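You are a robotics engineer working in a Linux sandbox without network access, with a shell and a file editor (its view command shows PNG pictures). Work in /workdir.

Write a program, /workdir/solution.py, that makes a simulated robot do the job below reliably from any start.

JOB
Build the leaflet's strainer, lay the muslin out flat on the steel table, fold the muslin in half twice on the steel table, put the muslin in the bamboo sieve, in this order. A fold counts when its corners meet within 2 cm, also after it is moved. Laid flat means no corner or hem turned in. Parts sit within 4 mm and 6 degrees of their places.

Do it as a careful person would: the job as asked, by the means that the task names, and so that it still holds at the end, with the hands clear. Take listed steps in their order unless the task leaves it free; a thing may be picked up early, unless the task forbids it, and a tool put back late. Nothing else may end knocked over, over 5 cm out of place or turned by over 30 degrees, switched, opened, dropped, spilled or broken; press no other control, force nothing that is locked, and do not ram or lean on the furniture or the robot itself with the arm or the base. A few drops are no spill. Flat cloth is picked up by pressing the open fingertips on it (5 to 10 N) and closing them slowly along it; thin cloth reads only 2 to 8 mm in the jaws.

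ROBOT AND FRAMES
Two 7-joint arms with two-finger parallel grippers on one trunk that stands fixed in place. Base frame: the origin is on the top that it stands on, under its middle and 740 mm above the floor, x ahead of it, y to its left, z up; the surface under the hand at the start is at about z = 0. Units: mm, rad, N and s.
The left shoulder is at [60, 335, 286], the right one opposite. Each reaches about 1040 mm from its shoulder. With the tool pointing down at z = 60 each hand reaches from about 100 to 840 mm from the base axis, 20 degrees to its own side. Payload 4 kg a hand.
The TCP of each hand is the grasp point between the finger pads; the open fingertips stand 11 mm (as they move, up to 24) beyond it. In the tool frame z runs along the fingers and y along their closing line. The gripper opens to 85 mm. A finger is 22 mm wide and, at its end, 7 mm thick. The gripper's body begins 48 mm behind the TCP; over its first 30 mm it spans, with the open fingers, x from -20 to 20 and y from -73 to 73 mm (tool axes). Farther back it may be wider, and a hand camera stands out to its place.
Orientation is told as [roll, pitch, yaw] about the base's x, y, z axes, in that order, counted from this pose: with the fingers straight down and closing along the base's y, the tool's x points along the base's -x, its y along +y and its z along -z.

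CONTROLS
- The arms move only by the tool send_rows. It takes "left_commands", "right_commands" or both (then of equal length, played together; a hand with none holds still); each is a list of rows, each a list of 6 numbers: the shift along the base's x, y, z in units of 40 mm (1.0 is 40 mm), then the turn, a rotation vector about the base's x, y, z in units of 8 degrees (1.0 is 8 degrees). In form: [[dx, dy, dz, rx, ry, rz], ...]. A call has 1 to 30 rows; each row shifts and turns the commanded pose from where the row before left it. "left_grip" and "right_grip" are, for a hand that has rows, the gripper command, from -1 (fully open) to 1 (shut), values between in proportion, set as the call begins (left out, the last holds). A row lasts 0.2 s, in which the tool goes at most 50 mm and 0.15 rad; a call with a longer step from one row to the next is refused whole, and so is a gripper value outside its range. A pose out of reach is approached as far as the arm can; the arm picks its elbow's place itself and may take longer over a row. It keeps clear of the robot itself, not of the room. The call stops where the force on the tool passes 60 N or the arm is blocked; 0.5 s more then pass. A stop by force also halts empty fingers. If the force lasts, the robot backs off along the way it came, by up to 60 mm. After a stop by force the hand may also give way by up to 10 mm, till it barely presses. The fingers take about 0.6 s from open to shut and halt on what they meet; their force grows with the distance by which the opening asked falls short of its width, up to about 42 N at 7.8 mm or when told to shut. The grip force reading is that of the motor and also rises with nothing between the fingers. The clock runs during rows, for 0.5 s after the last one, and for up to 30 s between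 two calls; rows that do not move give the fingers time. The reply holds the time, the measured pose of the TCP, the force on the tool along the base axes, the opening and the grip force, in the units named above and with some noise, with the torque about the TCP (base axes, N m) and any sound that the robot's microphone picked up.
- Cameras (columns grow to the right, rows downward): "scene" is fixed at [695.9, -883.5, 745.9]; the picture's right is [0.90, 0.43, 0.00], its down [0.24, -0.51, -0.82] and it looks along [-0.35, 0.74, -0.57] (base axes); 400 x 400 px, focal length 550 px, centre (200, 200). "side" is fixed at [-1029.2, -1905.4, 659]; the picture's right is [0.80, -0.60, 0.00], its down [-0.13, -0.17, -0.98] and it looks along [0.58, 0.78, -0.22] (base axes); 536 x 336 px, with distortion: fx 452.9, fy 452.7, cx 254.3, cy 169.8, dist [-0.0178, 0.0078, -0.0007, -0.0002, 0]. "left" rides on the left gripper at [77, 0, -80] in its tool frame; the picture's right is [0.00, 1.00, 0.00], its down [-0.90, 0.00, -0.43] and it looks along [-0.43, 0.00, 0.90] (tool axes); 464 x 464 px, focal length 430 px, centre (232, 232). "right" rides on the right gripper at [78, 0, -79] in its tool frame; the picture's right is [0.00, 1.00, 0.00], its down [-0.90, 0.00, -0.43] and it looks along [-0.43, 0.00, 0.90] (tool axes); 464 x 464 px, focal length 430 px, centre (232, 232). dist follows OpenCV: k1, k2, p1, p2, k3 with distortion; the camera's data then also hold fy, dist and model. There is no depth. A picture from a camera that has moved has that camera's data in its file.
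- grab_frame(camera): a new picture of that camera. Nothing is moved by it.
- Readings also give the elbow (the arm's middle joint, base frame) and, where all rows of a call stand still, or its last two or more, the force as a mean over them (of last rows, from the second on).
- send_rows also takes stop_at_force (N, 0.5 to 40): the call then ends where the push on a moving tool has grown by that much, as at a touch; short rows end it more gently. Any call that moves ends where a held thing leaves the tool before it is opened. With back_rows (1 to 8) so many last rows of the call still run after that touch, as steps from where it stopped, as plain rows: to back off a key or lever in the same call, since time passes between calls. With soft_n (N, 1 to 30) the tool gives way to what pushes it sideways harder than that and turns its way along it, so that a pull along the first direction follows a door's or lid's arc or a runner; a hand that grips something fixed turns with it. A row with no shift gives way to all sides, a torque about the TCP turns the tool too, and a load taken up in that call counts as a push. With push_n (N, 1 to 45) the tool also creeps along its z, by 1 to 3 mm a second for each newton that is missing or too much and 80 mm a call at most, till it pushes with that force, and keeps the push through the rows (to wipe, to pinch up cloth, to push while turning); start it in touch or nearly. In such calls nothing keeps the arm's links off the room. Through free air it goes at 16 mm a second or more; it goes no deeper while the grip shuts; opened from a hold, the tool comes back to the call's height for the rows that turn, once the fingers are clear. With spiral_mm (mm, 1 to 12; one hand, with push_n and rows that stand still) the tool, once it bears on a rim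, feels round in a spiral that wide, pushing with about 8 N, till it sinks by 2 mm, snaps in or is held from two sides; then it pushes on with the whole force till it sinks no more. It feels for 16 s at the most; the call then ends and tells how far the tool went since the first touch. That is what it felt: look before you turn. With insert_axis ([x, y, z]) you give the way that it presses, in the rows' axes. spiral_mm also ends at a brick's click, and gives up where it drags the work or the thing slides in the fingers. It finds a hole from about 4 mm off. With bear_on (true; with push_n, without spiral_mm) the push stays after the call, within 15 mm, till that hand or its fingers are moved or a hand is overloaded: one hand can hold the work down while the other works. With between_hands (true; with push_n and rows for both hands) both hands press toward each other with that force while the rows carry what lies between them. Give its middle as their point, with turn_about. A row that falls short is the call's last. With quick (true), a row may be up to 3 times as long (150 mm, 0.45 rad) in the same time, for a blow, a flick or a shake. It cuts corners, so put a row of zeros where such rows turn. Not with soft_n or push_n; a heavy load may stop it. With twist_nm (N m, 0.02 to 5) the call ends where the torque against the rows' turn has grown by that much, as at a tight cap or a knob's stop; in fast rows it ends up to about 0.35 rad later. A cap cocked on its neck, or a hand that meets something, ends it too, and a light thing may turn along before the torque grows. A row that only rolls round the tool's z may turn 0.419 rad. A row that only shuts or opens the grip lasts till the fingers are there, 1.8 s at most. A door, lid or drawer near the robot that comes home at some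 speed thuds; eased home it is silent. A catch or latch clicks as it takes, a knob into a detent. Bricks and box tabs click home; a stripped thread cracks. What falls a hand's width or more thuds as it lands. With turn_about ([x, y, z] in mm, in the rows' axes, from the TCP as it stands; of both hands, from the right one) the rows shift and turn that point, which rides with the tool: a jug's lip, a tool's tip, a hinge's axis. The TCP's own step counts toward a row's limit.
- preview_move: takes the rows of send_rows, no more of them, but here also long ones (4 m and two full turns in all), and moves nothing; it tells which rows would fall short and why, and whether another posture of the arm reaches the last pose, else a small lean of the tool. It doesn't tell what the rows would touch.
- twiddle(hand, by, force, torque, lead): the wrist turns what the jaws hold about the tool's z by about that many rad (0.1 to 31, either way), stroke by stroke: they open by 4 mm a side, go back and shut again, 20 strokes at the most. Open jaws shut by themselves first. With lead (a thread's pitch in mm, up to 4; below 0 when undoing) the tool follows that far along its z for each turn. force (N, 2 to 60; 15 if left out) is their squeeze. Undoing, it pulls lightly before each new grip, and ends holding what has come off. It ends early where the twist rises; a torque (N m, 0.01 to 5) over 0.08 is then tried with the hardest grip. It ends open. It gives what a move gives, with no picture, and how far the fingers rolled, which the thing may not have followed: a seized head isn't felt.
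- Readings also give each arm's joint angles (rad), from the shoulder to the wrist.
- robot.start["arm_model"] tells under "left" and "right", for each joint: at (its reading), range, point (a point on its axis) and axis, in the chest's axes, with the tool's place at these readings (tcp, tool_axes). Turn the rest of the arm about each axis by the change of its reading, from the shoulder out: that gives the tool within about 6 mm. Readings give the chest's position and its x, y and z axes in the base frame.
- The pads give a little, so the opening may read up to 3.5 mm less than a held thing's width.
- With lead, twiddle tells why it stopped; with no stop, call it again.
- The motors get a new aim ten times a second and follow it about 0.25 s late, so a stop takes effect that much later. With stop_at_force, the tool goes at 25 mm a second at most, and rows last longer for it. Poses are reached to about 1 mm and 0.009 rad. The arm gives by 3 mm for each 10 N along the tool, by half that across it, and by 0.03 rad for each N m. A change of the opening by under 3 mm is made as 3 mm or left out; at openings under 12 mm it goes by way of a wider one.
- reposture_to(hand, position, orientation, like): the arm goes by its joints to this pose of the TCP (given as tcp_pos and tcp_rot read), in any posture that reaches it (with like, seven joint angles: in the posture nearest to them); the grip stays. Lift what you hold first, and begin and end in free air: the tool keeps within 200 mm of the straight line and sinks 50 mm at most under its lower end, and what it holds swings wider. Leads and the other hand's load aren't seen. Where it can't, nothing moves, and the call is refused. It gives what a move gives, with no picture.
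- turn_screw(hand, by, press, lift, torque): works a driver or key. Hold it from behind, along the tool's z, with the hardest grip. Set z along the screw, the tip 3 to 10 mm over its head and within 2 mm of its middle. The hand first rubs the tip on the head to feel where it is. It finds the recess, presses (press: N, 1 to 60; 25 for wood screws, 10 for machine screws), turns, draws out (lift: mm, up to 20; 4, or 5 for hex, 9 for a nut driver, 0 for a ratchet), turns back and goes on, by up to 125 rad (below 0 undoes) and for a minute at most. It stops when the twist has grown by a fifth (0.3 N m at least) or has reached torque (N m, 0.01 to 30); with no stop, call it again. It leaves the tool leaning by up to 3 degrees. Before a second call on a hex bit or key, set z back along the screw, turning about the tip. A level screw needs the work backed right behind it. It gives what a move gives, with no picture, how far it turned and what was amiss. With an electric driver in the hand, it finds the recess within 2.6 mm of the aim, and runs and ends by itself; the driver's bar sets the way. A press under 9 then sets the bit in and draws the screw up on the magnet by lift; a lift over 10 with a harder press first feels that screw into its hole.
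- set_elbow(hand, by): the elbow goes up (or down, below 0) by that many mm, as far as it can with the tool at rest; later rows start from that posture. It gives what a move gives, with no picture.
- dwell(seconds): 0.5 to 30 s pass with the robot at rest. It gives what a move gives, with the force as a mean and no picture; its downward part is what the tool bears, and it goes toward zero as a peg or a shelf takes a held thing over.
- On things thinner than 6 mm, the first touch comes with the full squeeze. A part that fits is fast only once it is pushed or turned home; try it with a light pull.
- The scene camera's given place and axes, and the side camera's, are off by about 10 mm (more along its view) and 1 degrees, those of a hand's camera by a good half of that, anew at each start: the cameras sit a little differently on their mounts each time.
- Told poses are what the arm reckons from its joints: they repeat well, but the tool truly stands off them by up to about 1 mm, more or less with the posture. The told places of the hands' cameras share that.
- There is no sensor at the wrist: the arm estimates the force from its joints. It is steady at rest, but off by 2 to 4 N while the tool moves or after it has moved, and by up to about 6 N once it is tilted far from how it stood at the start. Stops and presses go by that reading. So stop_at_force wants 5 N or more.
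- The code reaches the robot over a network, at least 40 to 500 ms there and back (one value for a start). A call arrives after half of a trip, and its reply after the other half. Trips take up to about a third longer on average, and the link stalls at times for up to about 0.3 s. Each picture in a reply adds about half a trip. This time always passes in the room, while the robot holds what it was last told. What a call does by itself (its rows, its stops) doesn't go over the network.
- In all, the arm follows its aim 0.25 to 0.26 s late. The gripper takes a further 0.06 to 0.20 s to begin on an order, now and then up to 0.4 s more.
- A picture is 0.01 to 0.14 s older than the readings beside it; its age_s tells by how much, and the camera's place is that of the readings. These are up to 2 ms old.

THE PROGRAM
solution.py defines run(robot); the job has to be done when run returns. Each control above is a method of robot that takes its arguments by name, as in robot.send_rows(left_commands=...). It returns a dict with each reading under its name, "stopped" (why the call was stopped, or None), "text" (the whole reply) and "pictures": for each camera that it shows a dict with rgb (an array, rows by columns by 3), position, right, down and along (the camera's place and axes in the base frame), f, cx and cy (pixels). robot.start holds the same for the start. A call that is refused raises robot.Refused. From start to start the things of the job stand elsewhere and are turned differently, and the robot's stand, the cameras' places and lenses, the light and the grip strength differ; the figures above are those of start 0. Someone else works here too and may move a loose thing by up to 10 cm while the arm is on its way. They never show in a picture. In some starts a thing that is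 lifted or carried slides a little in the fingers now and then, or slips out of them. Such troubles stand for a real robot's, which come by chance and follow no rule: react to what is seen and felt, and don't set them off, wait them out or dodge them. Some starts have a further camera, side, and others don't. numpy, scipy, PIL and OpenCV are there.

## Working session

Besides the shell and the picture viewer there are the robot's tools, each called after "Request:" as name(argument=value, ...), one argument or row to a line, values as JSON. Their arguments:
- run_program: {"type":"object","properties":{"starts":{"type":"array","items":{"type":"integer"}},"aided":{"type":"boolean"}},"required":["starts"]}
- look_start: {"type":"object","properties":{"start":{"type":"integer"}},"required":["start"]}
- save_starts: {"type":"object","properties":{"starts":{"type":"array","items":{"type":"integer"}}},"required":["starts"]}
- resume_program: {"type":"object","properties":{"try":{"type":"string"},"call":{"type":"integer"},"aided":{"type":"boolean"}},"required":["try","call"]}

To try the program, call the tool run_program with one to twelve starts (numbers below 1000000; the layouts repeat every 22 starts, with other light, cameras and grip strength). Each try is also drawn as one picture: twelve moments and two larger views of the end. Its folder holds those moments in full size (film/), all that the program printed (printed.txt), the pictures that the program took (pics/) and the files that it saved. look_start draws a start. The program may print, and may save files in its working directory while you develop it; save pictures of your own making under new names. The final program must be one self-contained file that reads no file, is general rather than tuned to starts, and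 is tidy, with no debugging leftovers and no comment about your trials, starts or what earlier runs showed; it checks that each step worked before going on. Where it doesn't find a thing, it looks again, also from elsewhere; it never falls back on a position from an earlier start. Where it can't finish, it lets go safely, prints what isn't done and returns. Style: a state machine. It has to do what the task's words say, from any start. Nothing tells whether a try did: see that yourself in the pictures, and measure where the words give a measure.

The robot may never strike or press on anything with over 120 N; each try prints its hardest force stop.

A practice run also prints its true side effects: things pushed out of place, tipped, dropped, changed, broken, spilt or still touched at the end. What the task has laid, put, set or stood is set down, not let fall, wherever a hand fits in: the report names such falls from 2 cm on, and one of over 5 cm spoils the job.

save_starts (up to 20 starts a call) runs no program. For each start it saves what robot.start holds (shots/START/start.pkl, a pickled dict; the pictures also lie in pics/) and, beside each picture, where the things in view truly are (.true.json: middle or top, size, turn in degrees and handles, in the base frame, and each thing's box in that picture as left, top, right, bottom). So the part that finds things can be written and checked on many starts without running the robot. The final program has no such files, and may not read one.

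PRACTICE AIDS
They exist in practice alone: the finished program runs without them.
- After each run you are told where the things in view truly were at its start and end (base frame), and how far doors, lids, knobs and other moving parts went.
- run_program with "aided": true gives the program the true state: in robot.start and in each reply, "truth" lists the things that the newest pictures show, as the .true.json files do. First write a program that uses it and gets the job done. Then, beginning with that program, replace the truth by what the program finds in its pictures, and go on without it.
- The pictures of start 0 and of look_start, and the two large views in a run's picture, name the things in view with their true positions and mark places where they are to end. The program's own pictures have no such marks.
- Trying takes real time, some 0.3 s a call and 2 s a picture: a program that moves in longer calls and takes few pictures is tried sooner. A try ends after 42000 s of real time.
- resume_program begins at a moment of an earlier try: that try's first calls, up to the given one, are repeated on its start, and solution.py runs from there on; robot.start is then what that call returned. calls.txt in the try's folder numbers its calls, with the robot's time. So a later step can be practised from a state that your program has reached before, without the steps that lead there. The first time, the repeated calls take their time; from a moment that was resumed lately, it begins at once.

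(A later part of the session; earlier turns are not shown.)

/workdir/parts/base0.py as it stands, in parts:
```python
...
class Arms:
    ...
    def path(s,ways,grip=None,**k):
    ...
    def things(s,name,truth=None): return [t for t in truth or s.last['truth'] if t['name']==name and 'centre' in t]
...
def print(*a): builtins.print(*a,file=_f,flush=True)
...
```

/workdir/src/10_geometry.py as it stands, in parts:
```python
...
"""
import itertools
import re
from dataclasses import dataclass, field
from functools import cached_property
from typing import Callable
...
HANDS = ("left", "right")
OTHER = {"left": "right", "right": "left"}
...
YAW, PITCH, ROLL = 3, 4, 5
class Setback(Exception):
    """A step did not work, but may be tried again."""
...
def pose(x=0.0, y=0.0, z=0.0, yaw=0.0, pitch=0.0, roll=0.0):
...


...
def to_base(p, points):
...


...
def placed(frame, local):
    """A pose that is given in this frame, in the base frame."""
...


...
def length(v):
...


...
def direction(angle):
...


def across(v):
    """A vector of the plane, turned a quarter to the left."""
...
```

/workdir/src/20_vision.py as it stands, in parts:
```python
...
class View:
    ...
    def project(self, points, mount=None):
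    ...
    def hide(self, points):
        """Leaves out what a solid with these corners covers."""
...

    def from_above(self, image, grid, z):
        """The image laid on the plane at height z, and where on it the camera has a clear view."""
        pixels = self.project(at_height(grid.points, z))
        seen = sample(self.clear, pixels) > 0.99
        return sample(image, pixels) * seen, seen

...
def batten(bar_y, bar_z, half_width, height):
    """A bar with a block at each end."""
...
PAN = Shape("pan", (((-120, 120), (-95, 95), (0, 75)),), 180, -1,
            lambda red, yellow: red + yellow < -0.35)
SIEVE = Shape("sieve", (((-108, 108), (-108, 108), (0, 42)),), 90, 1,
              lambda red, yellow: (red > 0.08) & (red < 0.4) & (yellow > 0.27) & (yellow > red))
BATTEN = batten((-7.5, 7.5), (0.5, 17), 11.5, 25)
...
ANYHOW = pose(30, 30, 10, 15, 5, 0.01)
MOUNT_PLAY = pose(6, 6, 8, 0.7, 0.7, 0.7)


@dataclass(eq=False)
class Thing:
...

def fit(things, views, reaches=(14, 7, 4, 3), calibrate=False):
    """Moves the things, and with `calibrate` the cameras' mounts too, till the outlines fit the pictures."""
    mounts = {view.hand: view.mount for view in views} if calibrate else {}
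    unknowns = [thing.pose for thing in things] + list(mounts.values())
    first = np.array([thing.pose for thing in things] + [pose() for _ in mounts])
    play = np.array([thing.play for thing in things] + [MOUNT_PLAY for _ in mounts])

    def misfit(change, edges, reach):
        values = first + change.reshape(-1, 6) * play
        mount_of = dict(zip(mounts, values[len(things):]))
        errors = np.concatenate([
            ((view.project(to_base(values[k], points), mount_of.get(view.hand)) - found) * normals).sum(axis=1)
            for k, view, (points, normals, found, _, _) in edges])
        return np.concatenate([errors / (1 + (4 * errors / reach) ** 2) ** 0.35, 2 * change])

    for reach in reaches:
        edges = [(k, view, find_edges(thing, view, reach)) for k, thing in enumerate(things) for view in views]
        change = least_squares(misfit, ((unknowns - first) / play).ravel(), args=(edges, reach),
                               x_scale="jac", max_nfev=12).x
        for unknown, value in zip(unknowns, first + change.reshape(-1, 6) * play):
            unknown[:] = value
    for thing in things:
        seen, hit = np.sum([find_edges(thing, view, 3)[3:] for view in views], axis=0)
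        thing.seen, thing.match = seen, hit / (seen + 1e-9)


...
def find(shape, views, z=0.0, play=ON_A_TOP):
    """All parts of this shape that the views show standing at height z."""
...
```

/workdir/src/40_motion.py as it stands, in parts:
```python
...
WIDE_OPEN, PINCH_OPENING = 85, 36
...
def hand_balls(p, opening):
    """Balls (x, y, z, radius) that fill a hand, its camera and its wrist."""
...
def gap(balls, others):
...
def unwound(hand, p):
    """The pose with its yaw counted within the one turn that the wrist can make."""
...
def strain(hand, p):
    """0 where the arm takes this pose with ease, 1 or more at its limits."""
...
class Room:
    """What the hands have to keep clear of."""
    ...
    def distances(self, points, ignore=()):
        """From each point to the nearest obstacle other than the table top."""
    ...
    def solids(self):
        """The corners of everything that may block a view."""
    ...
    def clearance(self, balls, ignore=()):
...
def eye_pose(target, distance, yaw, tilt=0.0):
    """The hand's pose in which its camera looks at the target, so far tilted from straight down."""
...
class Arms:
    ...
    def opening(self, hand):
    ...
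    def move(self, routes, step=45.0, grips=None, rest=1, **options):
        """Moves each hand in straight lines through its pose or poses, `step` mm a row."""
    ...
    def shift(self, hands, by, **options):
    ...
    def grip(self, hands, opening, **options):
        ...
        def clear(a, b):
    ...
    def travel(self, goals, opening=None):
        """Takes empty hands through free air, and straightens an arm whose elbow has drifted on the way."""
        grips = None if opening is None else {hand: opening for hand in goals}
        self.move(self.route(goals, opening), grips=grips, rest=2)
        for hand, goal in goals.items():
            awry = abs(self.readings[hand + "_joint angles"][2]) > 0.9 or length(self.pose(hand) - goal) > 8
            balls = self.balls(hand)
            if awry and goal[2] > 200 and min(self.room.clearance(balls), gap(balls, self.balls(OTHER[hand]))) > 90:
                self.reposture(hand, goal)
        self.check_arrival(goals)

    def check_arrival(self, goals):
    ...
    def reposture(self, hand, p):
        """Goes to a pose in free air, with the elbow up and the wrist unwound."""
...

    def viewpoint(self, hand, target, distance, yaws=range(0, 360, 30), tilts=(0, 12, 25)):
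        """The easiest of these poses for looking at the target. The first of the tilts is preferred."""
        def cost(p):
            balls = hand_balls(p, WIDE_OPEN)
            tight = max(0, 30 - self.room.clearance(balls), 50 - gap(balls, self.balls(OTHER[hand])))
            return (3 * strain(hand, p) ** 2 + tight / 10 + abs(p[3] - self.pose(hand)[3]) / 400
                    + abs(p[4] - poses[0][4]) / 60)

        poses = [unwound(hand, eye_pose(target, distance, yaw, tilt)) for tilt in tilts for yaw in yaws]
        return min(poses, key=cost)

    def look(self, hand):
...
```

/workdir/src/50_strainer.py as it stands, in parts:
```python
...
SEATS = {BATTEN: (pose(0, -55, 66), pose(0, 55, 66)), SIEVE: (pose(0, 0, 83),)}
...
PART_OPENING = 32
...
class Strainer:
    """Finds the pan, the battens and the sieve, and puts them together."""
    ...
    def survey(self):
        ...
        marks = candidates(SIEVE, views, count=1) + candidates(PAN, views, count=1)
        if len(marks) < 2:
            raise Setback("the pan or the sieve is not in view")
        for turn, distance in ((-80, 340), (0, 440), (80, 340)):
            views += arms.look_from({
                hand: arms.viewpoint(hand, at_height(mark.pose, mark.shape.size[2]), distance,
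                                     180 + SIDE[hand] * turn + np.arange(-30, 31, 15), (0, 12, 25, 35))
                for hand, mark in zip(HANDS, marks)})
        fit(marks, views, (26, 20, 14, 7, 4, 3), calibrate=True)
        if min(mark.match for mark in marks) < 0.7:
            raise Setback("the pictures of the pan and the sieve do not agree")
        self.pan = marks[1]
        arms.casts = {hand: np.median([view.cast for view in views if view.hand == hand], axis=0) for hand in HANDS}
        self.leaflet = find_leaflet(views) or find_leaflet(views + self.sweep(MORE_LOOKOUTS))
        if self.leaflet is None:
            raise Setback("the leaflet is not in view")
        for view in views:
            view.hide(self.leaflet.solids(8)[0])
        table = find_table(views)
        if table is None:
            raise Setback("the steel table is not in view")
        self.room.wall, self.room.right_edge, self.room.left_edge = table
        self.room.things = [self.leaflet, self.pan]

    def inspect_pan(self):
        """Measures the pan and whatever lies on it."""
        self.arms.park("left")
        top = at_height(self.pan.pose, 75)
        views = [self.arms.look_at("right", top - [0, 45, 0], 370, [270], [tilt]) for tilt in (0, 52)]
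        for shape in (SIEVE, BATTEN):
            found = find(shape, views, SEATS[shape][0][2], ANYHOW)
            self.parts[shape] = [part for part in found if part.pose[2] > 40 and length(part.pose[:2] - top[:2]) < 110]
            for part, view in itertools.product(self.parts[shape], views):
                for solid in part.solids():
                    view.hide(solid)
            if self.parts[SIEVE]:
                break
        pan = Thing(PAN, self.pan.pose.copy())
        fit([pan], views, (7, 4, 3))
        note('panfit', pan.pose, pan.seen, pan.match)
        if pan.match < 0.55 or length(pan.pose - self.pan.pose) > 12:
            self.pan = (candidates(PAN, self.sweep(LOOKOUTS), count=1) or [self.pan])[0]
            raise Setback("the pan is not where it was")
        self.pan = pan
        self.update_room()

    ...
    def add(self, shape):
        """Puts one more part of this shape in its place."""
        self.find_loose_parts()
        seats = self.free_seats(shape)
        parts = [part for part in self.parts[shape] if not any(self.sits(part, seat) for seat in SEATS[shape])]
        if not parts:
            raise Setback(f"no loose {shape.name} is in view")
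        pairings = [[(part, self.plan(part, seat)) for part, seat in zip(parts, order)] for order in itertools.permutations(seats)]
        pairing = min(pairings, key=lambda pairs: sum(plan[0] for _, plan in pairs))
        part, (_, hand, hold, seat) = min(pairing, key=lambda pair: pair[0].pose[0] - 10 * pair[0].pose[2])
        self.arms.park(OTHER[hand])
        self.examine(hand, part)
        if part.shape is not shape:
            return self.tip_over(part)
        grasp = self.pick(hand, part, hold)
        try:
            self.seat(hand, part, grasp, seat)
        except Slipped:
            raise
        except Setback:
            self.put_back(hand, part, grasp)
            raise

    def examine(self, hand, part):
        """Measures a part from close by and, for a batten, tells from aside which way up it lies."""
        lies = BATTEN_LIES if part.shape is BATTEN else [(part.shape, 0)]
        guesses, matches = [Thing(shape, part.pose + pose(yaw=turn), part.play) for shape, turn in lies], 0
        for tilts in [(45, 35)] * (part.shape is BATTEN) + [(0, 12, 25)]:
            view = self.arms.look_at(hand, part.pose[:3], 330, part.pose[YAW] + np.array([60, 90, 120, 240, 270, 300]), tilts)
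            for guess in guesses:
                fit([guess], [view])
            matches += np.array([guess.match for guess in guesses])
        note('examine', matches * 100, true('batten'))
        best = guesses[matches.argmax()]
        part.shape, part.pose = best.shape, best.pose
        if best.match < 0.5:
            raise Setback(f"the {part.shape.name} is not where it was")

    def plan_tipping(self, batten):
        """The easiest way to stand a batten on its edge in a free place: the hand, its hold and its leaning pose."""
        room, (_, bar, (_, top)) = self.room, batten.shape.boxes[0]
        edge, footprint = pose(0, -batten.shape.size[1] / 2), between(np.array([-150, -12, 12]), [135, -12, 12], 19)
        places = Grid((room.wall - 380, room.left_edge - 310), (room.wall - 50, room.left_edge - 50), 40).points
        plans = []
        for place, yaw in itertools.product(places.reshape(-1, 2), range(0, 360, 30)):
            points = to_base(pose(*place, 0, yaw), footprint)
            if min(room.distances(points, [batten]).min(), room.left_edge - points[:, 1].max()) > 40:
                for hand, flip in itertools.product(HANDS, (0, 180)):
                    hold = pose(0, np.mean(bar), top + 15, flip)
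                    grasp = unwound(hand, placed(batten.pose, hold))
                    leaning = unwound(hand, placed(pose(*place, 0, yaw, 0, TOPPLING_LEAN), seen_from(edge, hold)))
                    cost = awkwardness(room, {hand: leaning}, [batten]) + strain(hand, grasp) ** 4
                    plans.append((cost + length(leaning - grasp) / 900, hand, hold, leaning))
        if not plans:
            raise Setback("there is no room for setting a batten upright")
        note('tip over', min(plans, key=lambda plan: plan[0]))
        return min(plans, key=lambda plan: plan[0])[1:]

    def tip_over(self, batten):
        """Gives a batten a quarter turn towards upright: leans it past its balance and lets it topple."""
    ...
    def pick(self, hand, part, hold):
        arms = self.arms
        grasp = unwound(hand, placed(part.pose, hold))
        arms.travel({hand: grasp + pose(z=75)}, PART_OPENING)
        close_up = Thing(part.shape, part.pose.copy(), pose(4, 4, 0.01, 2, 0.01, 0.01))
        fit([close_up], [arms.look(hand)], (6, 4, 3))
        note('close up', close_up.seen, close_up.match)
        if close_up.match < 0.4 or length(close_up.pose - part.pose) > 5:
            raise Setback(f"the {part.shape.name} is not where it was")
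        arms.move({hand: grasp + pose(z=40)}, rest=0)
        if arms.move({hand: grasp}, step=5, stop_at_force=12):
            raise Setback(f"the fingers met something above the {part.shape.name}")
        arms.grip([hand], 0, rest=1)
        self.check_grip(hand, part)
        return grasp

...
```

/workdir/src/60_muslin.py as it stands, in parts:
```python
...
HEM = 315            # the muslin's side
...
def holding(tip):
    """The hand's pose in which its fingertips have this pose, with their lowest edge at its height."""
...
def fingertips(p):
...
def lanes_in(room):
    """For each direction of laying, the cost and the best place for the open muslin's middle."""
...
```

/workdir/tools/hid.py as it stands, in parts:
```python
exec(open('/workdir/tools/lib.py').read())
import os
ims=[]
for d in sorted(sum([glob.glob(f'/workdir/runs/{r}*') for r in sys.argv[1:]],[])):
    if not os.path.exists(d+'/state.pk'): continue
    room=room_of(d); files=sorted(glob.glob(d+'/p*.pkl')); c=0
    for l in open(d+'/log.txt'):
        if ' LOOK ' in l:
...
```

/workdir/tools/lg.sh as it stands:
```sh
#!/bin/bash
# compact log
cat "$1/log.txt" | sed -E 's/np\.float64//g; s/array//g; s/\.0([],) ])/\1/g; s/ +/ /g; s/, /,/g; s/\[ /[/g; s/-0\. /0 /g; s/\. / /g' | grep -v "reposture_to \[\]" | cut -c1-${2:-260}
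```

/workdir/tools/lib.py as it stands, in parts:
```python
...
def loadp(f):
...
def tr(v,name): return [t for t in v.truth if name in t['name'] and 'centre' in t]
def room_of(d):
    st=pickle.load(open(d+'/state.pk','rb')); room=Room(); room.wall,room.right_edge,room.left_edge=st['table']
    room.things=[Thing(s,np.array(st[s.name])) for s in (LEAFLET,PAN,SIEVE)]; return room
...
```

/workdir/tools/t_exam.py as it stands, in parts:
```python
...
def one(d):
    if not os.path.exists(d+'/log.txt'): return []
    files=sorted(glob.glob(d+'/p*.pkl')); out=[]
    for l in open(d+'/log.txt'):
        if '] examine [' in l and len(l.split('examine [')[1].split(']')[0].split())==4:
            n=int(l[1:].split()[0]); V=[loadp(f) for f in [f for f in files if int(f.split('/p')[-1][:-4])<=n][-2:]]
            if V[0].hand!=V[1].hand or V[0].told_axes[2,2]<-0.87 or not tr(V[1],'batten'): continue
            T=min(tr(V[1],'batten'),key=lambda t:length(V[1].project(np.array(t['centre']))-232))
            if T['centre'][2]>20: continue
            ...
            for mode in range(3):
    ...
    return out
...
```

View /workdir/tmp/v.png

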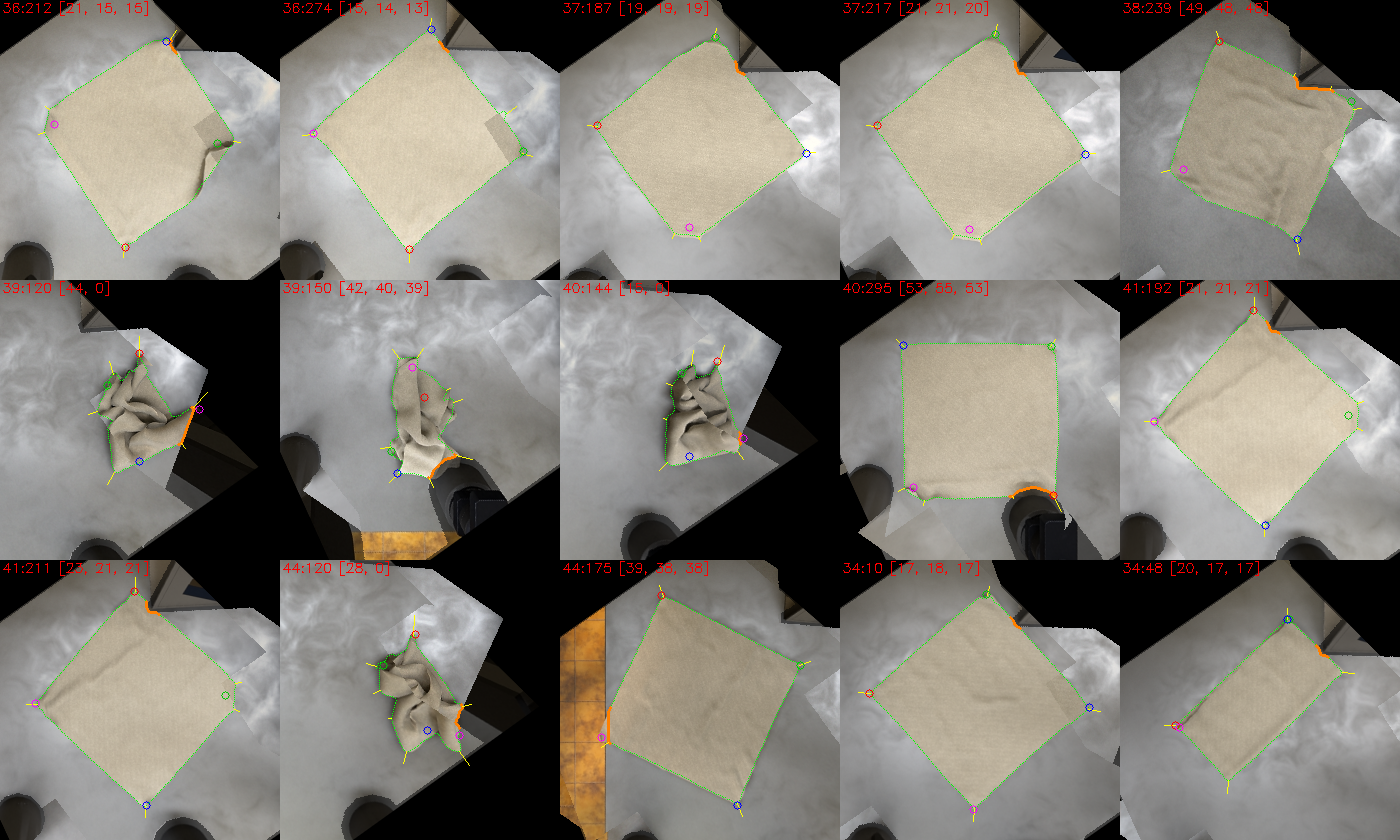

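```bash
cd /workdir; cat > tmp/t.py <<'E'
exec(open('/workdir/tools/lib.py').read())
import os,re
for d in sorted(glob.glob('runs/038_*')):
    if not os.path.exists(d+'/state.pk'): continue
    room=room_of(d); lanes=lanes_in(room); out=[]; plan=None; last=None
    for l in open(d+'/log.txt'):
        if 'FLAT' in l: break
        if ' PAIR ' in l and not l.strip().endswith('None'):
            P=eval(l[l.index('{'):]); m=np.mean([fingertips(np.array(p)) for p in P.values()],axis=0)
            plan=min(lanes,key=lambda q:length(q[2]+direction(q[1])*(HEM/2-15)-m))
        if ' LOOK ' in l:
            a=float(l.split('LOOK ')[1].split()[1]); c=np.array(re.findall(r'\[([^\[\]]*)\]',l.split('LOOK')[1])[2].split(),float)
            if plan and a>0.75: u=direction(plan[1]); e=c-plan[2]; out.append(f'{plan[1]}@{plan[2].astype(int)}c{plan[0]:.1f}:({e@u:.0f},{e@across(u):.0f})')
            elif a>0.75 and last is not None: out.append(f's{length(c-last):.0f}')
            plan=None; last=c
    print(d[-2:],room.things[0].pose[[0,1,3]],room.left_edge,*out)
E
python3 tmp/t.py
```

```text
35 [ 512. -149.   -6.] 451.0
36 [ 494.  -176.    -1.5] 448.0 330@[340 180]c0.0:(21,-6) s26 s3 225@[310 140]c0.2:(19,27) s9 s13
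37 [ 515.  -191.     1.5] 400.0 315@[320 130]c0.1:(15,3) s42 s1 s6 225@[320 130]c0.1:(25,0) s17 s24
38 [ 518.  -191.    -1.5] 451.0 330@[350 170]c0.0:(31,-26) s60 s83 s7 s4 60@[350 170]c0.0:(20,-32) s27 s26 s10 330@[350 170]c0.0:(20,-3)
39 [ 497.  -176.     4.5] 451.0 60@[330 180]c0.1:(23,-19) s6 s5 60@[330 180]c0.1:(15,14) s37 s15 330@[330 180]c0.1:(18,14) s24 s0 240@[330 180]c0.1:(22,5) s18
40 [ 503.  -158.    -4.5] 400.0 225@[310 140]c0.2:(13,8) s1 s13 225@[310 140]c0.2:(25,-18) s103 s57 60@[340 150]c0.2:(21,-38) s19 s8 150@[340 150]c0.3:(28,-2) s4 s10 s6 60@[340 150]c0.2:(22,-17)
41 [ 491. -146.    3.] 448.0 60@[320 180]c0.2:(16,-8) 225@[280 140]c0.6:(11,10) s40 s3 225@[280 140]c0.6:(19,-30) s3 s6
42 [ 443. -116.    3.] 400.0 90@[240 -20]c2.5:(16,-3) s5 s1 90@[240 -20]c2.5:(26,2) s22 s3
43 [ 524.  -101.     1.5] 448.0 240@[330 180]c0.1:(20,6) s4 s16 240@[330 180]c0.1:(17,-12) s14 s14
44 [ 518.  -167.    -4.5] 400.0 60@[360 150]c0.0:(12,0) s39 s13 60@[360 150]c0.0:(14,-27) s13 s2 150@[350 150]c0.2:(-61,-56)
45 [449. -32.  -3.] 499.0
47 [ 494. -122.    0.] 475.0 150@[320 180]c0.3:(29,5)
```

```bash
cd /workdir; sed -i "s/        if ' LOOK ' in l:/        if ' PASS ' in l: out.append('|'+'_'.join(l.split()[-2:]))\n        if ' LOOK ' in l:/; s/out.append(f'{plan\[1\]}@.*/out.append('L')/" tmp/t.py; python3 tmp/t.py; tools/lg.sh runs/038_start40 300 | sed -n '/^\[231/,/^\[295/p' | cut -c1-250
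```

```text
35 [ 512. -149.   -6.] 451.0
36 [ 494.  -176.    -1.5] 448.0 L |0_0 s26 |0_4 s3 L |0_4 s9 |0_0 s13
37 [ 515.  -191.     1.5] 400.0 L |18_0 s42 |0_0 s1 |0_4 s6 L |0_0 s17 |18_0 s24
38 [ 518.  -191.    -1.5] 451.0 L |0_0 s60 |0_0 s83 |0_0 s7 |0_0 s4 L |18_0 s27 |0_4 s26 |0_0 s10 L
39 [ 497.  -176.     4.5] 451.0 L |0_0 s6 |18_0 s5 L |18_4 s37 |0_4 s15 L |0_0 s24 |0_0 s0 L |18_0 s18
40 [ 503.  -158.    -4.5] 400.0 L |0_0 s1 |0_4 s13 L |18_0 s103 |0_0 s57 L |0_0 s19 |18_4 s8 L |18_4 s4 |0_0 s10 |18_0 s6 L
41 [ 491. -146.    3.] 448.0 L L |18_0 s40 |0_4 s3 L |18_0 s3 |18_4 s6
42 [ 443. -116.    3.] 400.0 L |18_0 s5 |0_0 s1 L |18_0 s22 |18_0 s3
43 [ 524.  -101.     1.5] 448.0 L |18_0 s4 |18_4 s16 L |18_0 s14 |0_4 s14
44 [ 518.  -167.    -4.5] 400.0 L |0_4 s39 |0_4 s13 L |18_4 s13 |0_0 s2 L
45 [449. -32.  -3.] 499.0
47 [ 494. -122.    0.] 475.0 L |0_4
[231 t516 r1290] LOOK 2 0.81 [311.8 271.7 301.5 260.7] [24.9 8.5 1.9 5.6] [279.6 134.7] [([[315,-47,9],[452,114,12],[272,332,9],[107,146,2]],26,0.81,[211,249,283,284,347,381])]
[231 t516 r1290] PASS 18 0
[236 t532 r1331] stroke 0.32 right [395.7 170 25.3 396.8 0 -18 ] [0.1 -0.2 0.8 0.1 0.2 0 ] [-0.8 -1.4 -1.3] [1.7 1.6 20.5]
[242 t551 r1392] stroke 0.08 left [402.4 72.3 25.1 128 0 -12 ] [0.4 -0.8 2 -0.4 -0.4 -0.3] [-1.5 -1.3 1.1] [-0.5 -1.5 19.5]
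[247 t566 r1462] stroke 0.89 left [218.9 257.4 27 172.1 -12 -18 ] [0.4 0.7 1 0 -0.2 0.1] [-0.2 -1.8 1.6] [-1.4 -3.4 19 ]
[252 t580 r1503] stroke 0.19 right [157.3 202.9 25.3 304.1 0 -18 ] [0.4 0.5 1.8 -0.2 0.3 0 ] [0.8 0.1 -2.1] [0.4 0.1 19.9]
[257 t593 r1551] stroke 0.18 right [347.2 3.3 25.3 314 0 -18 ] [9.7 11.3 4 -1.1 0.1 2.1] [17.1 15.9 -1.5] [-13.7 -13 24 ]
[261 t600 r1564] LOOK 2 0.92 [304.1 309 305.5 299.2] [21.2 11.5 12.7 2.2] [215.5 53.7] [([[104,-122,19],[368,-64,12],[338,231,9],[60,153,17]],19,0.92,[270,279,289,297,377,424])]
[261 t600 r1564] PASS 0 0
[266 t615 r1601] stroke -0.01 right [353.6 25.2 24 368.7 0 0 ] [0.4 -0.3 1.2 0 0.1 -0.1] [0.9 -0.7 -0.7] [-3.3 1 21.4]
[272 t633 r1647] stroke 0.03 left [289.6 -64.1 24 103.5 0 0 ] [0.4 -0.3 1.3 0.1 0.3 -0.2] [-1 -1.4 -0.7] [1.2 -2.8 18.9]
[277 t650 r1697] stroke 0.87 left [76.3 97.5 26.2 -1.4 18 0 ] [3.7 -15.8 1.1 -0.5 -1.2 -2.8] [3.7 -25.4 0.6] [-5.3 18.5 24 ]
[283 t669 r1748] stroke 0.41 right [115.7 166.2 25.8 115.2 -12 0 ] [0 0.8 2.1 -0.1 0.2 -0.1] [0.3 0.3 0.3] [-2.9 1.8 20.8]
[295 t691 r1770] LOOK 6 0.94 [297 312.9 314.8 304.6] [6.1 14.5 7.4 18.2] [200.6 109.1] [([[48,-40,8],[347,-36,6],[349,260,9],[64,242,17]],17,0.95,[283,286,296,299,397,425])]
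```

```bash
cd /workdir; cat > tmp/t.py <<'E'
import glob,re,numpy as np
R=[]
for d in sorted(glob.glob('runs/038_*')):
    st=None; line=''
    for l in open(d+'/log.txt'):
        if ' PASS ' in l: st=l.split()[-2:]; line+=' |'+'_'.join(st)
        if '] stroke ' in l:
            p,e,f,g=[np.array(x.split(),float) for x in re.findall(r'\[([^\[\]]*)\]',l.split('stroke')[1])]
            line+=f" ({p[4]:.0f},{p[5]:.0f}){np.hypot(*f[:2]):.0f}"+('*' if np.hypot(*f[:2])>8 else '')
    print(d[-2:],line)
E
python3 tmp/t.py; tools/lg.sh runs/038_start38 300 | grep -B1 -A6 -m2 PASS | cut -c1-200
```

```text
35 
36  |0_0 (0,-6)4 (6,-6)1 (0,0)1 (0,0)1 (0,0)2 |0_4 (0,0)1 (0,0)4 |0_4 (0,0)1 (0,-12)6 (-6,0)4 (0,0)3 (6,0)1 (0,0)2 |0_0 (0,0)3 (0,-12)18* (0,0)4 (0,0)2
37  |18_0 (0,-18)3 (-6,12)2 (0,-18)18* (18,0)1 (0,-18)1 (0,-18)5 |0_0 (0,0)2 (0,30)1 (0,0)1 (0,0)3 |0_4 (0,0)1 (0,0)1 |0_0 (0,0)1 (-12,6)1 (0,0)1 (0,0)3 (0,0)2 |18_0 (-18,-18)2 (0,-18)1 (0,-18)8 (0,-18)2 (-12,0)4
38  |0_0 (0,0)2 (0,0)0 (0,0)16* (6,0)1 (0,0)3 (-6,-6)2 (0,0)2 |0_0 (0,0)1 (0,0)20* (0,0)2 (0,0)1 |0_0 (0,0)0 (0,0)1 (6,-12)3 (0,0)1 (0,0)1 |0_0 (0,0)2 (0,-6)1 (6,-12)2 (0,0)3 |18_0 (0,-12)1 (0,-18)2 (0,-12)1 (0,-18)1 (-6,-18)8 |0_4 (0,0)3 (0,0)2 (0,0)4 |0_0 (0,6)2 (0,0)3
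39  |0_0 (0,0)2 (0,-6)2 (6,-6)4 (0,0)1 (-12,6)1 (0,0)1 |18_0 (0,-18)1 (0,-18)2 (6,12)4 (0,-18)1 |18_4 (0,18)4 (0,-12)2 (-6,-0)1 (-0,-18)1 (-12,-24)2 |0_4 (0,0)5 (0,-6)6 (-12,6)5 (0,0)2 |0_0 (6,-6)4 (6,-6)3 (0,0)0 (0,0)1 (0,0)3 |0_0 (0,0)0 (0,0)2 |18_0 (0,-18)1 (0,-18)2 (6,-18)0 (12,18)1 (0,-18)2
40  |0_0 (6,-12)2 (0,0)2 (0,0)1 (0,-12)2 |0_4 (-12,6)4 (0,0)2 (0,0)4 (0,-6)5 |18_0 (0,-18)2 (0,-12)2 (-12,-18)2 (0,-18)1 (0,-18)23* |0_0 (0,0)1 (0,0)2 (18,0)26* (-12,0)0 |0_0 (0,0)2 (0,6)1 (-12,0)2 (0,0)3 (-12,0)2 |18_4 (-6,-12)2 (0,-18)0 |18_4 (0,-18)1 (-6,6)4 (6,18)3 (0,-18)1 (0,-18)1 |0_0 (0,0)0 (0,-6)2 (6,0)1 (0,0)2 (6,0)3 |18_0 (0,-18)2 (-6,12)1 (-18,-12)3 (0,-18)2
41  |18_0 (0,-18)1 (0,12)20* |0_4 (0,0)2 (0,0)2 |18_0 (0,18)1 (0,18)1 (-12,12)1 (0,18)1 |18_4 (0,-18)3 (0,18)2
42  |18_0 (-6,6)0 (0,-12)1 (12,0)2 (0,-12)1 |0_0 (0,-6)1 (0,0)1 |18_0 (-18,12)0 (0,-12)1 (0,0)2 (0,12)2 (18,-6)1 |18_0 (0,-12)1 (0,6)1
43  |18_0 (0,-18)2 (-6,12)3 (6,0)4 (6,-12)3 (-12,-12)2 (6,12)1 |18_4 (0,-18)2 (0,12)2 (6,18)1 (6,12)1 |18_0 (6,-18)4 (0,-12)3 (0,18)5 (0,-18)1 (-18,-18)2 (0,-18)3 |0_4 (0,0)4 (0,0)2 (0,-6)6 (-12,12)5 (-6,0)5
44  |0_4 (0,0)2 (0,0)3 (0,0)4 (6,-12)7 |0_4 (-6,12)1 (0,0)4 |18_4 (0,-12)1 (0,-18)2 (0,-18)1 (0,-12)0 |0_0 (-6,0)3 (0,6)1
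45 
47  |0_4 (0,0)3 (0,-12)2 (6,0)1 (0,0)3 (-6,0)2 (6,0)2
[194 t500 r1634] LOOK 2 0.86 [292.8 289.8 308.8 302.5] [8 35.3 18.2 22.9] [363.8 132.5] [([[559,200,1],[405,-18,5],[169,49,13],[314,281,1]],22,0.86,[245,258,267,274,313,418])]
[194 t500 r1634] PASS 0 0
[198 t513 r1674] stroke 0.01 left [238.5 33.2 24 251.3 0 0 ] [0.3 0.2 1.9 -0.1 -0.3 0 ] [2.3 0 -1.2] [0.3 -3.5 20.2]
[203 t528 r1732] stroke -0.05 right [455.6 58.9 24 331 0 0 ] [-1 0.4 1.8 -0.1 -0.1 0.3] [0.2 -0.3 0.8] [-2.7 1 20.4]
[208 t545 r1788] stroke 0.23 right [346 18.6 24 257.3 0 0 ] [-10.2 5.4 0.4 0.1 -0.1 -1.5] [-15.6 4.4 3.9] [20 -9 25.5]
[213 t557 r1818] stroke 0.07 right [489.9 217.1 25 248.4 6 0 ] [0.2 -0.1 1.6 0.2 -0.2 0 ] [-0.1 -0.5 -0.9] [0.5 0.8 20.7]
[218 t572 r1868] stroke -0.05 left [510.2 122.9 24 151 0 0 ] [0.6 1.5 1.4 0.1 -0.1 0 ] [1.8 -1.9 -1 ] [-0.8 -3.2 19.4]
[223 t585 r1884] stroke 0.05 left [269.4 218.2 25.7 160.4 -6 -6 ] [0.8 -0.7 1.6 -0.1 -0.1 -0.1] [1.8 -0.7 -0.9] [-0.6 -5.1 19.3]
--
[239 t614 r1947] LOOK 6 0.89 [315.6 306.4 292.6 282.9] [9.8 11.5 23.3 3 ] [415 101.4] [([[611,182,1],[490,-82,1],[215,26,7],[356,252,1]],16,0.9,[264,266,290,296,360,426])]
[239 t614 r1947] PASS 0 0
[239 t614 r1949] SETBACK a corner of the muslin is out of reach
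[243 t630 r1996] stroke -0.05 left [312.1 182.5 24 158.3 0 0 ] [-0.9 1 1.2 0.3 0.2 -0.2] [1.1 -0.9 -0.7] [-0.5 -2.5 20.3]
[248 t643 r2038] stroke 0.04 left [411.6 238.2 24 250.6 0 0 ] [12.9 -3.3 3.8 -0.7 0.4 2 ] [18.7 -7.6 -1 ] [-13.2 2.4 20.8]
[253 t656 r2074] stroke -0.05 left [298.8 1.3 24 246.3 0 0 ] [0 0.8 1.5 0.1 -0.1 0.2] [1.6 -1.7 0.8] [-4.3 -5.2 20.9]
[259 t675 r2115] stroke -0.04 right [260.3 77.7 24 338.3 0 0 ] [0.1 0.3 0.9 0.1 0.2 0.4] [0.5 -0.4 0.1] [0.9 0.9 19.9]
[263 t683 r2126] LOOK 2 0.91 [304.9 307.4 306.4 292.9] [15.5 4.1 32.9 2.4] [339.2 135 ] [([[547,166,1],[370,-63,1],[132,106,7],[325,300,2]],12,0.91,[259,274,289,292,366,419])]
```

```bash
cd /workdir; cp -r src tmp/src_038; python3 - <<'E'
def sub(f,*pairs):
    s=open(f).read()
    for a,b in pairs:
        assert s.count(a)==1,(f,a)
        s=s.replace(a,b)
    open(f,'w').write(s)
sub('src/10_geometry.py',("import itertools\nimport re\nfrom dataclasses import dataclass, field\n","import copy\nimport itertools\nimport re\nfrom contextlib import suppress\nfrom dataclasses import dataclass, field\nfrom enum import Enum\n"))
sub('src/20_vision.py',
('''    def from_above(self, image, grid, z):''','''    def without(self, things):
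        """A copy of the view that leaves these things out."""
        view = copy.copy(self)
        view.clear = self.clear.copy()
        for thing in things:
            for solid in thing.solids():
                view.hide(solid)
        return view

    def from_above(self, image, grid, z):'''),
("MOUNT_PLAY = pose(6, 6, 8, 0.7, 0.7, 0.7)\n","MOUNT_PLAY = pose(6, 6, 8, 0.7, 0.7, 0.7)\nAIM_PLAY = pose(0.01, 0.01, 0.01, 0.01, 0.2, 0.2)\n"),
('''def fit(things, views, reaches=(14, 7, 4, 3), calibrate=False):
    """Moves the things, and with `calibrate` the cameras' mounts too, till the outlines fit the pictures."""
    mounts = {view.hand: view.mount for view in views} if calibrate else {}
''','''def fit(things, views, reaches=(14, 7, 4, 3), mount_play=None):
    """Moves the things, and the cameras' mounts if they have play, till the outlines fit the pictures."""
    mounts = {id(view.mount): view.mount for view in views if mount_play is not None}
'''),
("    first = np.array([thing.pose for thing in things] + [pose() for _ in mounts])\n","    first = np.array(unknowns)\n"),
("[MOUNT_PLAY for _ in mounts]","[mount_play for _ in mounts]"),
("mount_of.get(view.hand)","mount_of.get(id(view.mount))"))
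sub('src/40_motion.py',
('''                self.reposture(hand, goal)
        self.check_arrival(goals)''','''                with suppress(self.robot.Refused):
                    self.reposture(hand, goal)
        self.check_arrival(goals)'''),
('''    def viewpoint(self, hand, target, distance, yaws=range(0, 360, 30), tilts=(0, 12, 25)):
        """The easiest of these poses for looking at the target. The first of the tilts is preferred."""
        def cost(p):
            balls = hand_balls(p, WIDE_OPEN)
            tight = max(0, 30 - self.room.clearance(balls), 50 - gap(balls, self.balls(OTHER[hand])))
            return (3 * strain(hand, p) ** 2 + tight / 10 + abs(p[3] - self.pose(hand)[3]) / 400
                    + abs(p[4] - poses[0][4]) / 60)

        poses = [unwound(hand, eye_pose(target, distance, yaw, tilt)) for tilt in tilts for yaw in yaws]
        return min(poses, key=cost)
''','''    def drag(self, hand, p, by):
        """Presses the shut fingertips on what lies under them in this pose, and slides it over the table."""
        self.park(OTHER[hand])
        self.travel({hand: p + pose(z=70)}, 0)
        self.move({hand: p + pose(z=4)}, step=10, stop_at_force=9)
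        self.shift([hand], (0, 0, 0), rest=4, push_n=7)
        self.shift([hand], (*by, 0), step=10, push_n=7)
        self.shift([hand], (0, 0, 70), step=25)

    def settle(self):
        """Sets down whatever the hands hold, and lifts them clear."""
        holders = [hand for hand in HANDS if 0.4 < self.opening(hand) < 22]
        if holders:
            self.shift(holders, (0, 0, 28 - min(self.pose(hand)[2] for hand in holders)), step=10,
                       stop_at_force=9, despite_slips=True)
            self.grip(holders, PINCH_OPENING, rest=1)
        low = [hand for hand in HANDS if self.pose(hand)[2] < 200]
        if low:
            self.shift(low, (0, 0, 70), step=25)

    def viewpoint(self, hand, target, distance, yaws=range(0, 360, 30), tilts=(0, 12, 25)):
        """The easiest pose for looking at the target, from nearer if need be. The first of the tilts is preferred."""
        def cost(p):
            balls = hand_balls(p, WIDE_OPEN)
            tight = max(0, 30 - self.room.clearance(balls), 50 - gap(balls, self.balls(OTHER[hand])))
            return (3 * strain(hand, p) ** 2 + tight / 10 + abs(p[3] - self.pose(hand)[3]) / 400
                    + abs(p[4] - poses[0][4]) / 60)

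        for nearer in range(0, 121, 30):
            poses = [unwound(hand, eye_pose(target, distance - nearer, yaw, tilt)) for tilt in tilts for yaw in yaws]
            best = min(poses, key=cost)
            if strain(hand, best) < 0.85:
                break
        return best
'''))
sub('src/50_strainer.py',
("(26, 20, 14, 7, 4, 3), calibrate=True)","(26, 20, 14, 7, 4, 3), MOUNT_PLAY)"),
('''        for shape in (SIEVE, BATTEN):
            found = find(shape, views, SEATS[shape][0][2], ANYHOW)
            self.parts[shape] = [part for part in found if part.pose[2] > 40 and length(part.pose[:2] - top[:2]) < 110]
            for part, view in itertools.product(self.parts[shape], views):
                for solid in part.solids():
                    view.hide(solid)
            if self.parts[SIEVE]:
                break
        pan = Thing(PAN, self.pan.pose.copy())
        fit([pan], views, (7, 4, 3))
''','''        for view in views:
            view.mount = view.mount.copy()
        for shape in (SIEVE, BATTEN):
            found = find(shape, views, SEATS[shape][0][2], ANYHOW)
            self.parts[shape] = [part for part in found if part.pose[2] > 40 and length(part.pose[:2] - top[:2]) < 110]
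            if self.parts[SIEVE]:
                break
        pan, uppermost = Thing(PAN, self.pan.pose.copy()), self.parts[SIEVE] or self.parts[BATTEN]
        fit([pan], [view.without(uppermost) for view in views], (9, 5, 3), AIM_PLAY)
        for part in uppermost:
            fit([part], views, (6, 4, 3))
'''),
('''        guesses, matches = [Thing(shape, part.pose + pose(yaw=turn), part.play) for shape, turn in lies], 0
        for tilts in [(45, 35)] * (part.shape is BATTEN) + [(0, 12, 25)]:
            view = self.arms.look_at(hand, part.pose[:3], 330, part.pose[YAW] + np.array([60, 90, 120, 240, 270, 300]), tilts)
            for guess in guesses:
                fit([guess], [view])
            matches += np.array([guess.match for guess in guesses])
''','''        guesses, matches = [Thing(shape, part.pose + pose(yaw=turn), part.play) for shape, turn in lies], 0
        views = [self.arms.look_at(hand, part.pose[:3], 330, part.pose[YAW] + np.array([60, 90, 120, 240, 270, 300]), tilts)
                 for tilts in [(45, 35)] * (part.shape is BATTEN) + [(0, 12, 25)]]
        for chosen in (views[:1], views[-1:], views, views[-1:]):
            for guess in guesses:
                fit([guess], chosen)
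            matches += len(chosen) * np.array([guess.match for guess in guesses])
'''),
('''        if close_up.match < 0.4 or length(close_up.pose - part.pose) > 5:
            raise Setback(f"the {part.shape.name} is not where it was")
''','''        if close_up.match < 0.4 or length(close_up.pose - part.pose) > 10:
            raise Setback(f"the {part.shape.name} is not where it was")
'''),
('''            return self.tip_over(part)
''','''            return self.tip_over(part)
        if shape is BATTEN and self.room.clearance(hand_balls(placed(part.pose, hold), PART_OPENING), [part, self.pan]) < -4:
            return self.drag_clear(hand, part)
'''),
('''    def plan_tipping(self, batten):''','''    def drag_clear(self, hand, batten):
        """Slides a batten away from what lies too close beside it for the fingers."""
        side = max((1, -1), key=lambda side: self.room.distances(to_base(batten.pose, [[0, 30 * side, 12]]), [batten])[0])
        presses = [unwound(hand, holding(placed(placed(batten.pose, pose(z=17, roll=-15 * side)), pose(yaw=flip))))
                   for flip in (0, 180)]
        self.arms.drag(hand, min(presses, key=lambda p: strain(hand, p)), 30 * side * across(direction(batten.pose[YAW])))

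    def plan_tipping(self, batten):'''))
E
cat > tools/t_insp.py <<'E'
exec(open('/workdir/tools/lib.py').read())
from multiprocessing import Pool
import os
note=lambda *a:None; true=lambda *a:None
class A:
    def __init__(s,V): s.V=list(V)
    def park(s,*a): pass
    def look_at(s,*a): return s.V.pop(0)
def one(d):
    if not os.path.exists(d+'/log.txt'): return []
    files=sorted(glob.glob(d+'/p*.pkl')); out=[]; c=0
    for l in open(d+'/log.txt'):
        n=int(l[1:].split()[0]) if l[0]=='[' else 0
        get=lambda:[loadp(f) for f in [f for f in files if int(f.split('/p')[-1][:-4])<=n][-2:]]
        if '] panfit' in l and c<4:
            c+=1; V=get(); P=np.array(tr(V[0],'pan')[0]['centre']); S=Strainer(A(V),Room()); S.pan=Thing(PAN,pose(*P[:2]+[0.5,-0.5])); S.sweep=lambda *a:[]
            try: S.inspect_pan()
            except Setback as e: out.append(f'{d[-2:]}:{n} {e}'); continue
            s=f'{d[-2:]}:{n} m{S.pan.match:.2f}'
            for part in S.parts[SIEVE]+S.parts[BATTEN]:
                T=min(tr(V[0],'bamboo' if part.shape is SIEVE else 'batten'),key=lambda t:length(np.array(t['centre'][:2])-part.pose[:2]))
                s+=f" {part.shape.name[0]}{part.pose[:3]-S.pan.pose[:3]-[*(T['centre']-P)[:2],T['foot_top_z'][0]]}"
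            out.append(s.replace('  ',' '))
        if '] examine [' in l and len(l.split('examine [')[1].split(']')[0].split())==4 and c<4:
            V=get(); T=min(tr(V[1],'batten'),key=lambda t:length(V[1].project(np.array(t['centre']))-232))
            globals()['note']=lambda *a:out.append(f'ex{(a[1][0]-a[1][1:].max()):.0f}') if a[0]=='examine' else None
            Strainer(A(V),Room()).examine('left',Thing(BATTEN,pose(*np.array(T['centre'][:2])+[2,-2],0,T['yaw']+0.5)))
    return ' | '.join(out)
print('\n'.join(Pool(2).map(one,sorted(sum([glob.glob(f'/workdir/runs/{r}*') for r in sys.argv[1:]],[])))))
E
time python3 tools/t_insp.py 038 034_start27 034_start30
```

```text
27:24 m0.89 | ex78 | 27:54 m0.93 b[ 0.5 -0.4 0.8] | ex4 | 27:85 m0.97 b[0.4 0.2 0.6] b[ 0.4 -0.5 0.7] | 27:113 m1.00 s[0.1 0.7 0.5]
30:24 m0.89 | ex94 | 30:55 m0.93 b[-0.2 -0.3 0.9] | ex58 | 30:88 m0.97 b[-0.6 0.1 0.7] b[-0.2 -0.3 0.8] | 30:117 m1.00 s[ 0.3 -0.1 0.5]
35:24 m0.90 | ex91 | 35:44 m0.90 | ex93 | 35:64 m0.91 | ex94 | 35:84 m0.88
36:26 m0.90 | ex93 | 36:57 m0.93 b[-0.2 -0.2 1. ] | ex159 | 36:90 m0.97 b[-0.6 0.3 0.6] b[-0.2 -0.3 1. ] | 36:119 m1.00 s[0.2 0.4 0.4]
37:24 m0.89 | ex89 | 37:54 m0.92 b[-0.1 -1.  1.2] | ex126 | 37:85 m0.96 b[-0.8 0.3 1.5] b[-0.2 -1.  1.1] | 37:115 m0.99 s[-1. -0.4 0.5]
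38:24 m0.90 | ex92 | 38:54 m0.94 b[0.5 0.2 0.9] | ex93 | 38:85 m0.97 b[-0.4 0.4 0.6] b[ 0.5 -0.7 1. ] | 38:113 m1.00 s[-0.7 0.2 0.7]
39:24 m0.90 | ex63 | 39:55 m0.92 b[-0.6 0.6 0.2] | ex100 | 39:85 m0.97 b[-0.7 0.5 0.1] b[ 0.1 -0.2 0.8] | 39:113 m1.00 s[-0.2 -0.1 0.1]
40:25 m0.90 | ex94 | 40:48 m0.89 | ex151 | 40:78 m0.92 b[ 0.7 -0.6 0.7] | ex94 | 40:109 m0.96 b[0.1 0.9 1. ] b[ 0.7 -0.6 0.7]
41:26 m0.89 | ex98 | 41:46 m0.89 | ex95 | 41:76 m0.93 b[-0.1 -0.5 1.2] | ex93 | 41:110 m0.96 b[-0.4 0.9 0.7] b[ 0.2 -0.5 1.4]
42:24 m0.89 | ex88 | 42:57 m0.92 b[-0.3 -1.1 1. ] | ex96 | 42:89 m0.96 b[-0.3 1.  1.7] b[-0.4 -0.1 0.9] | 42:119 m1.00 s[0.1 0.7 1.2]
43:26 m0.90 | ex91 | 43:56 m0.93 b[-0.3 -0.4 1.2] | ex90 | 43:87 m0.97 b[-0.1 0.4 0.8] b[-0.4 -0.6 1.3] | 43:119 m0.96 b[-0.2 0.3 0.8] b[-0.4 -0.5 1.3]
44:25 m0.90 | ex90 | 44:55 m0.93 b[-0. -0.4 0.9] | ex94 | 44:85 m0.97 b[-0.5 0.4 0.7] b[-0.1 -0.4 0.8] | 44:113 m1.00 s[-0.9 0.1 0.2]
45:28 m0.90 | ex90 | 45:52 m0.89 | ex53 | 45:75 m0.89 | ex79 | 45:97 m0.90
47:26 m0.90 | ex97 | 47:49 m0.90 | ex93 | 47:79 m0.94 b[ 0.2 -0.4 1. ] | ex90 | 47:112 m0.98 b[-0.3 -0.4 0.8] b[ 0.2 -0.6 0.9]
real	1m3.977s
user	1m52.569s
sys	0m2.583s
```

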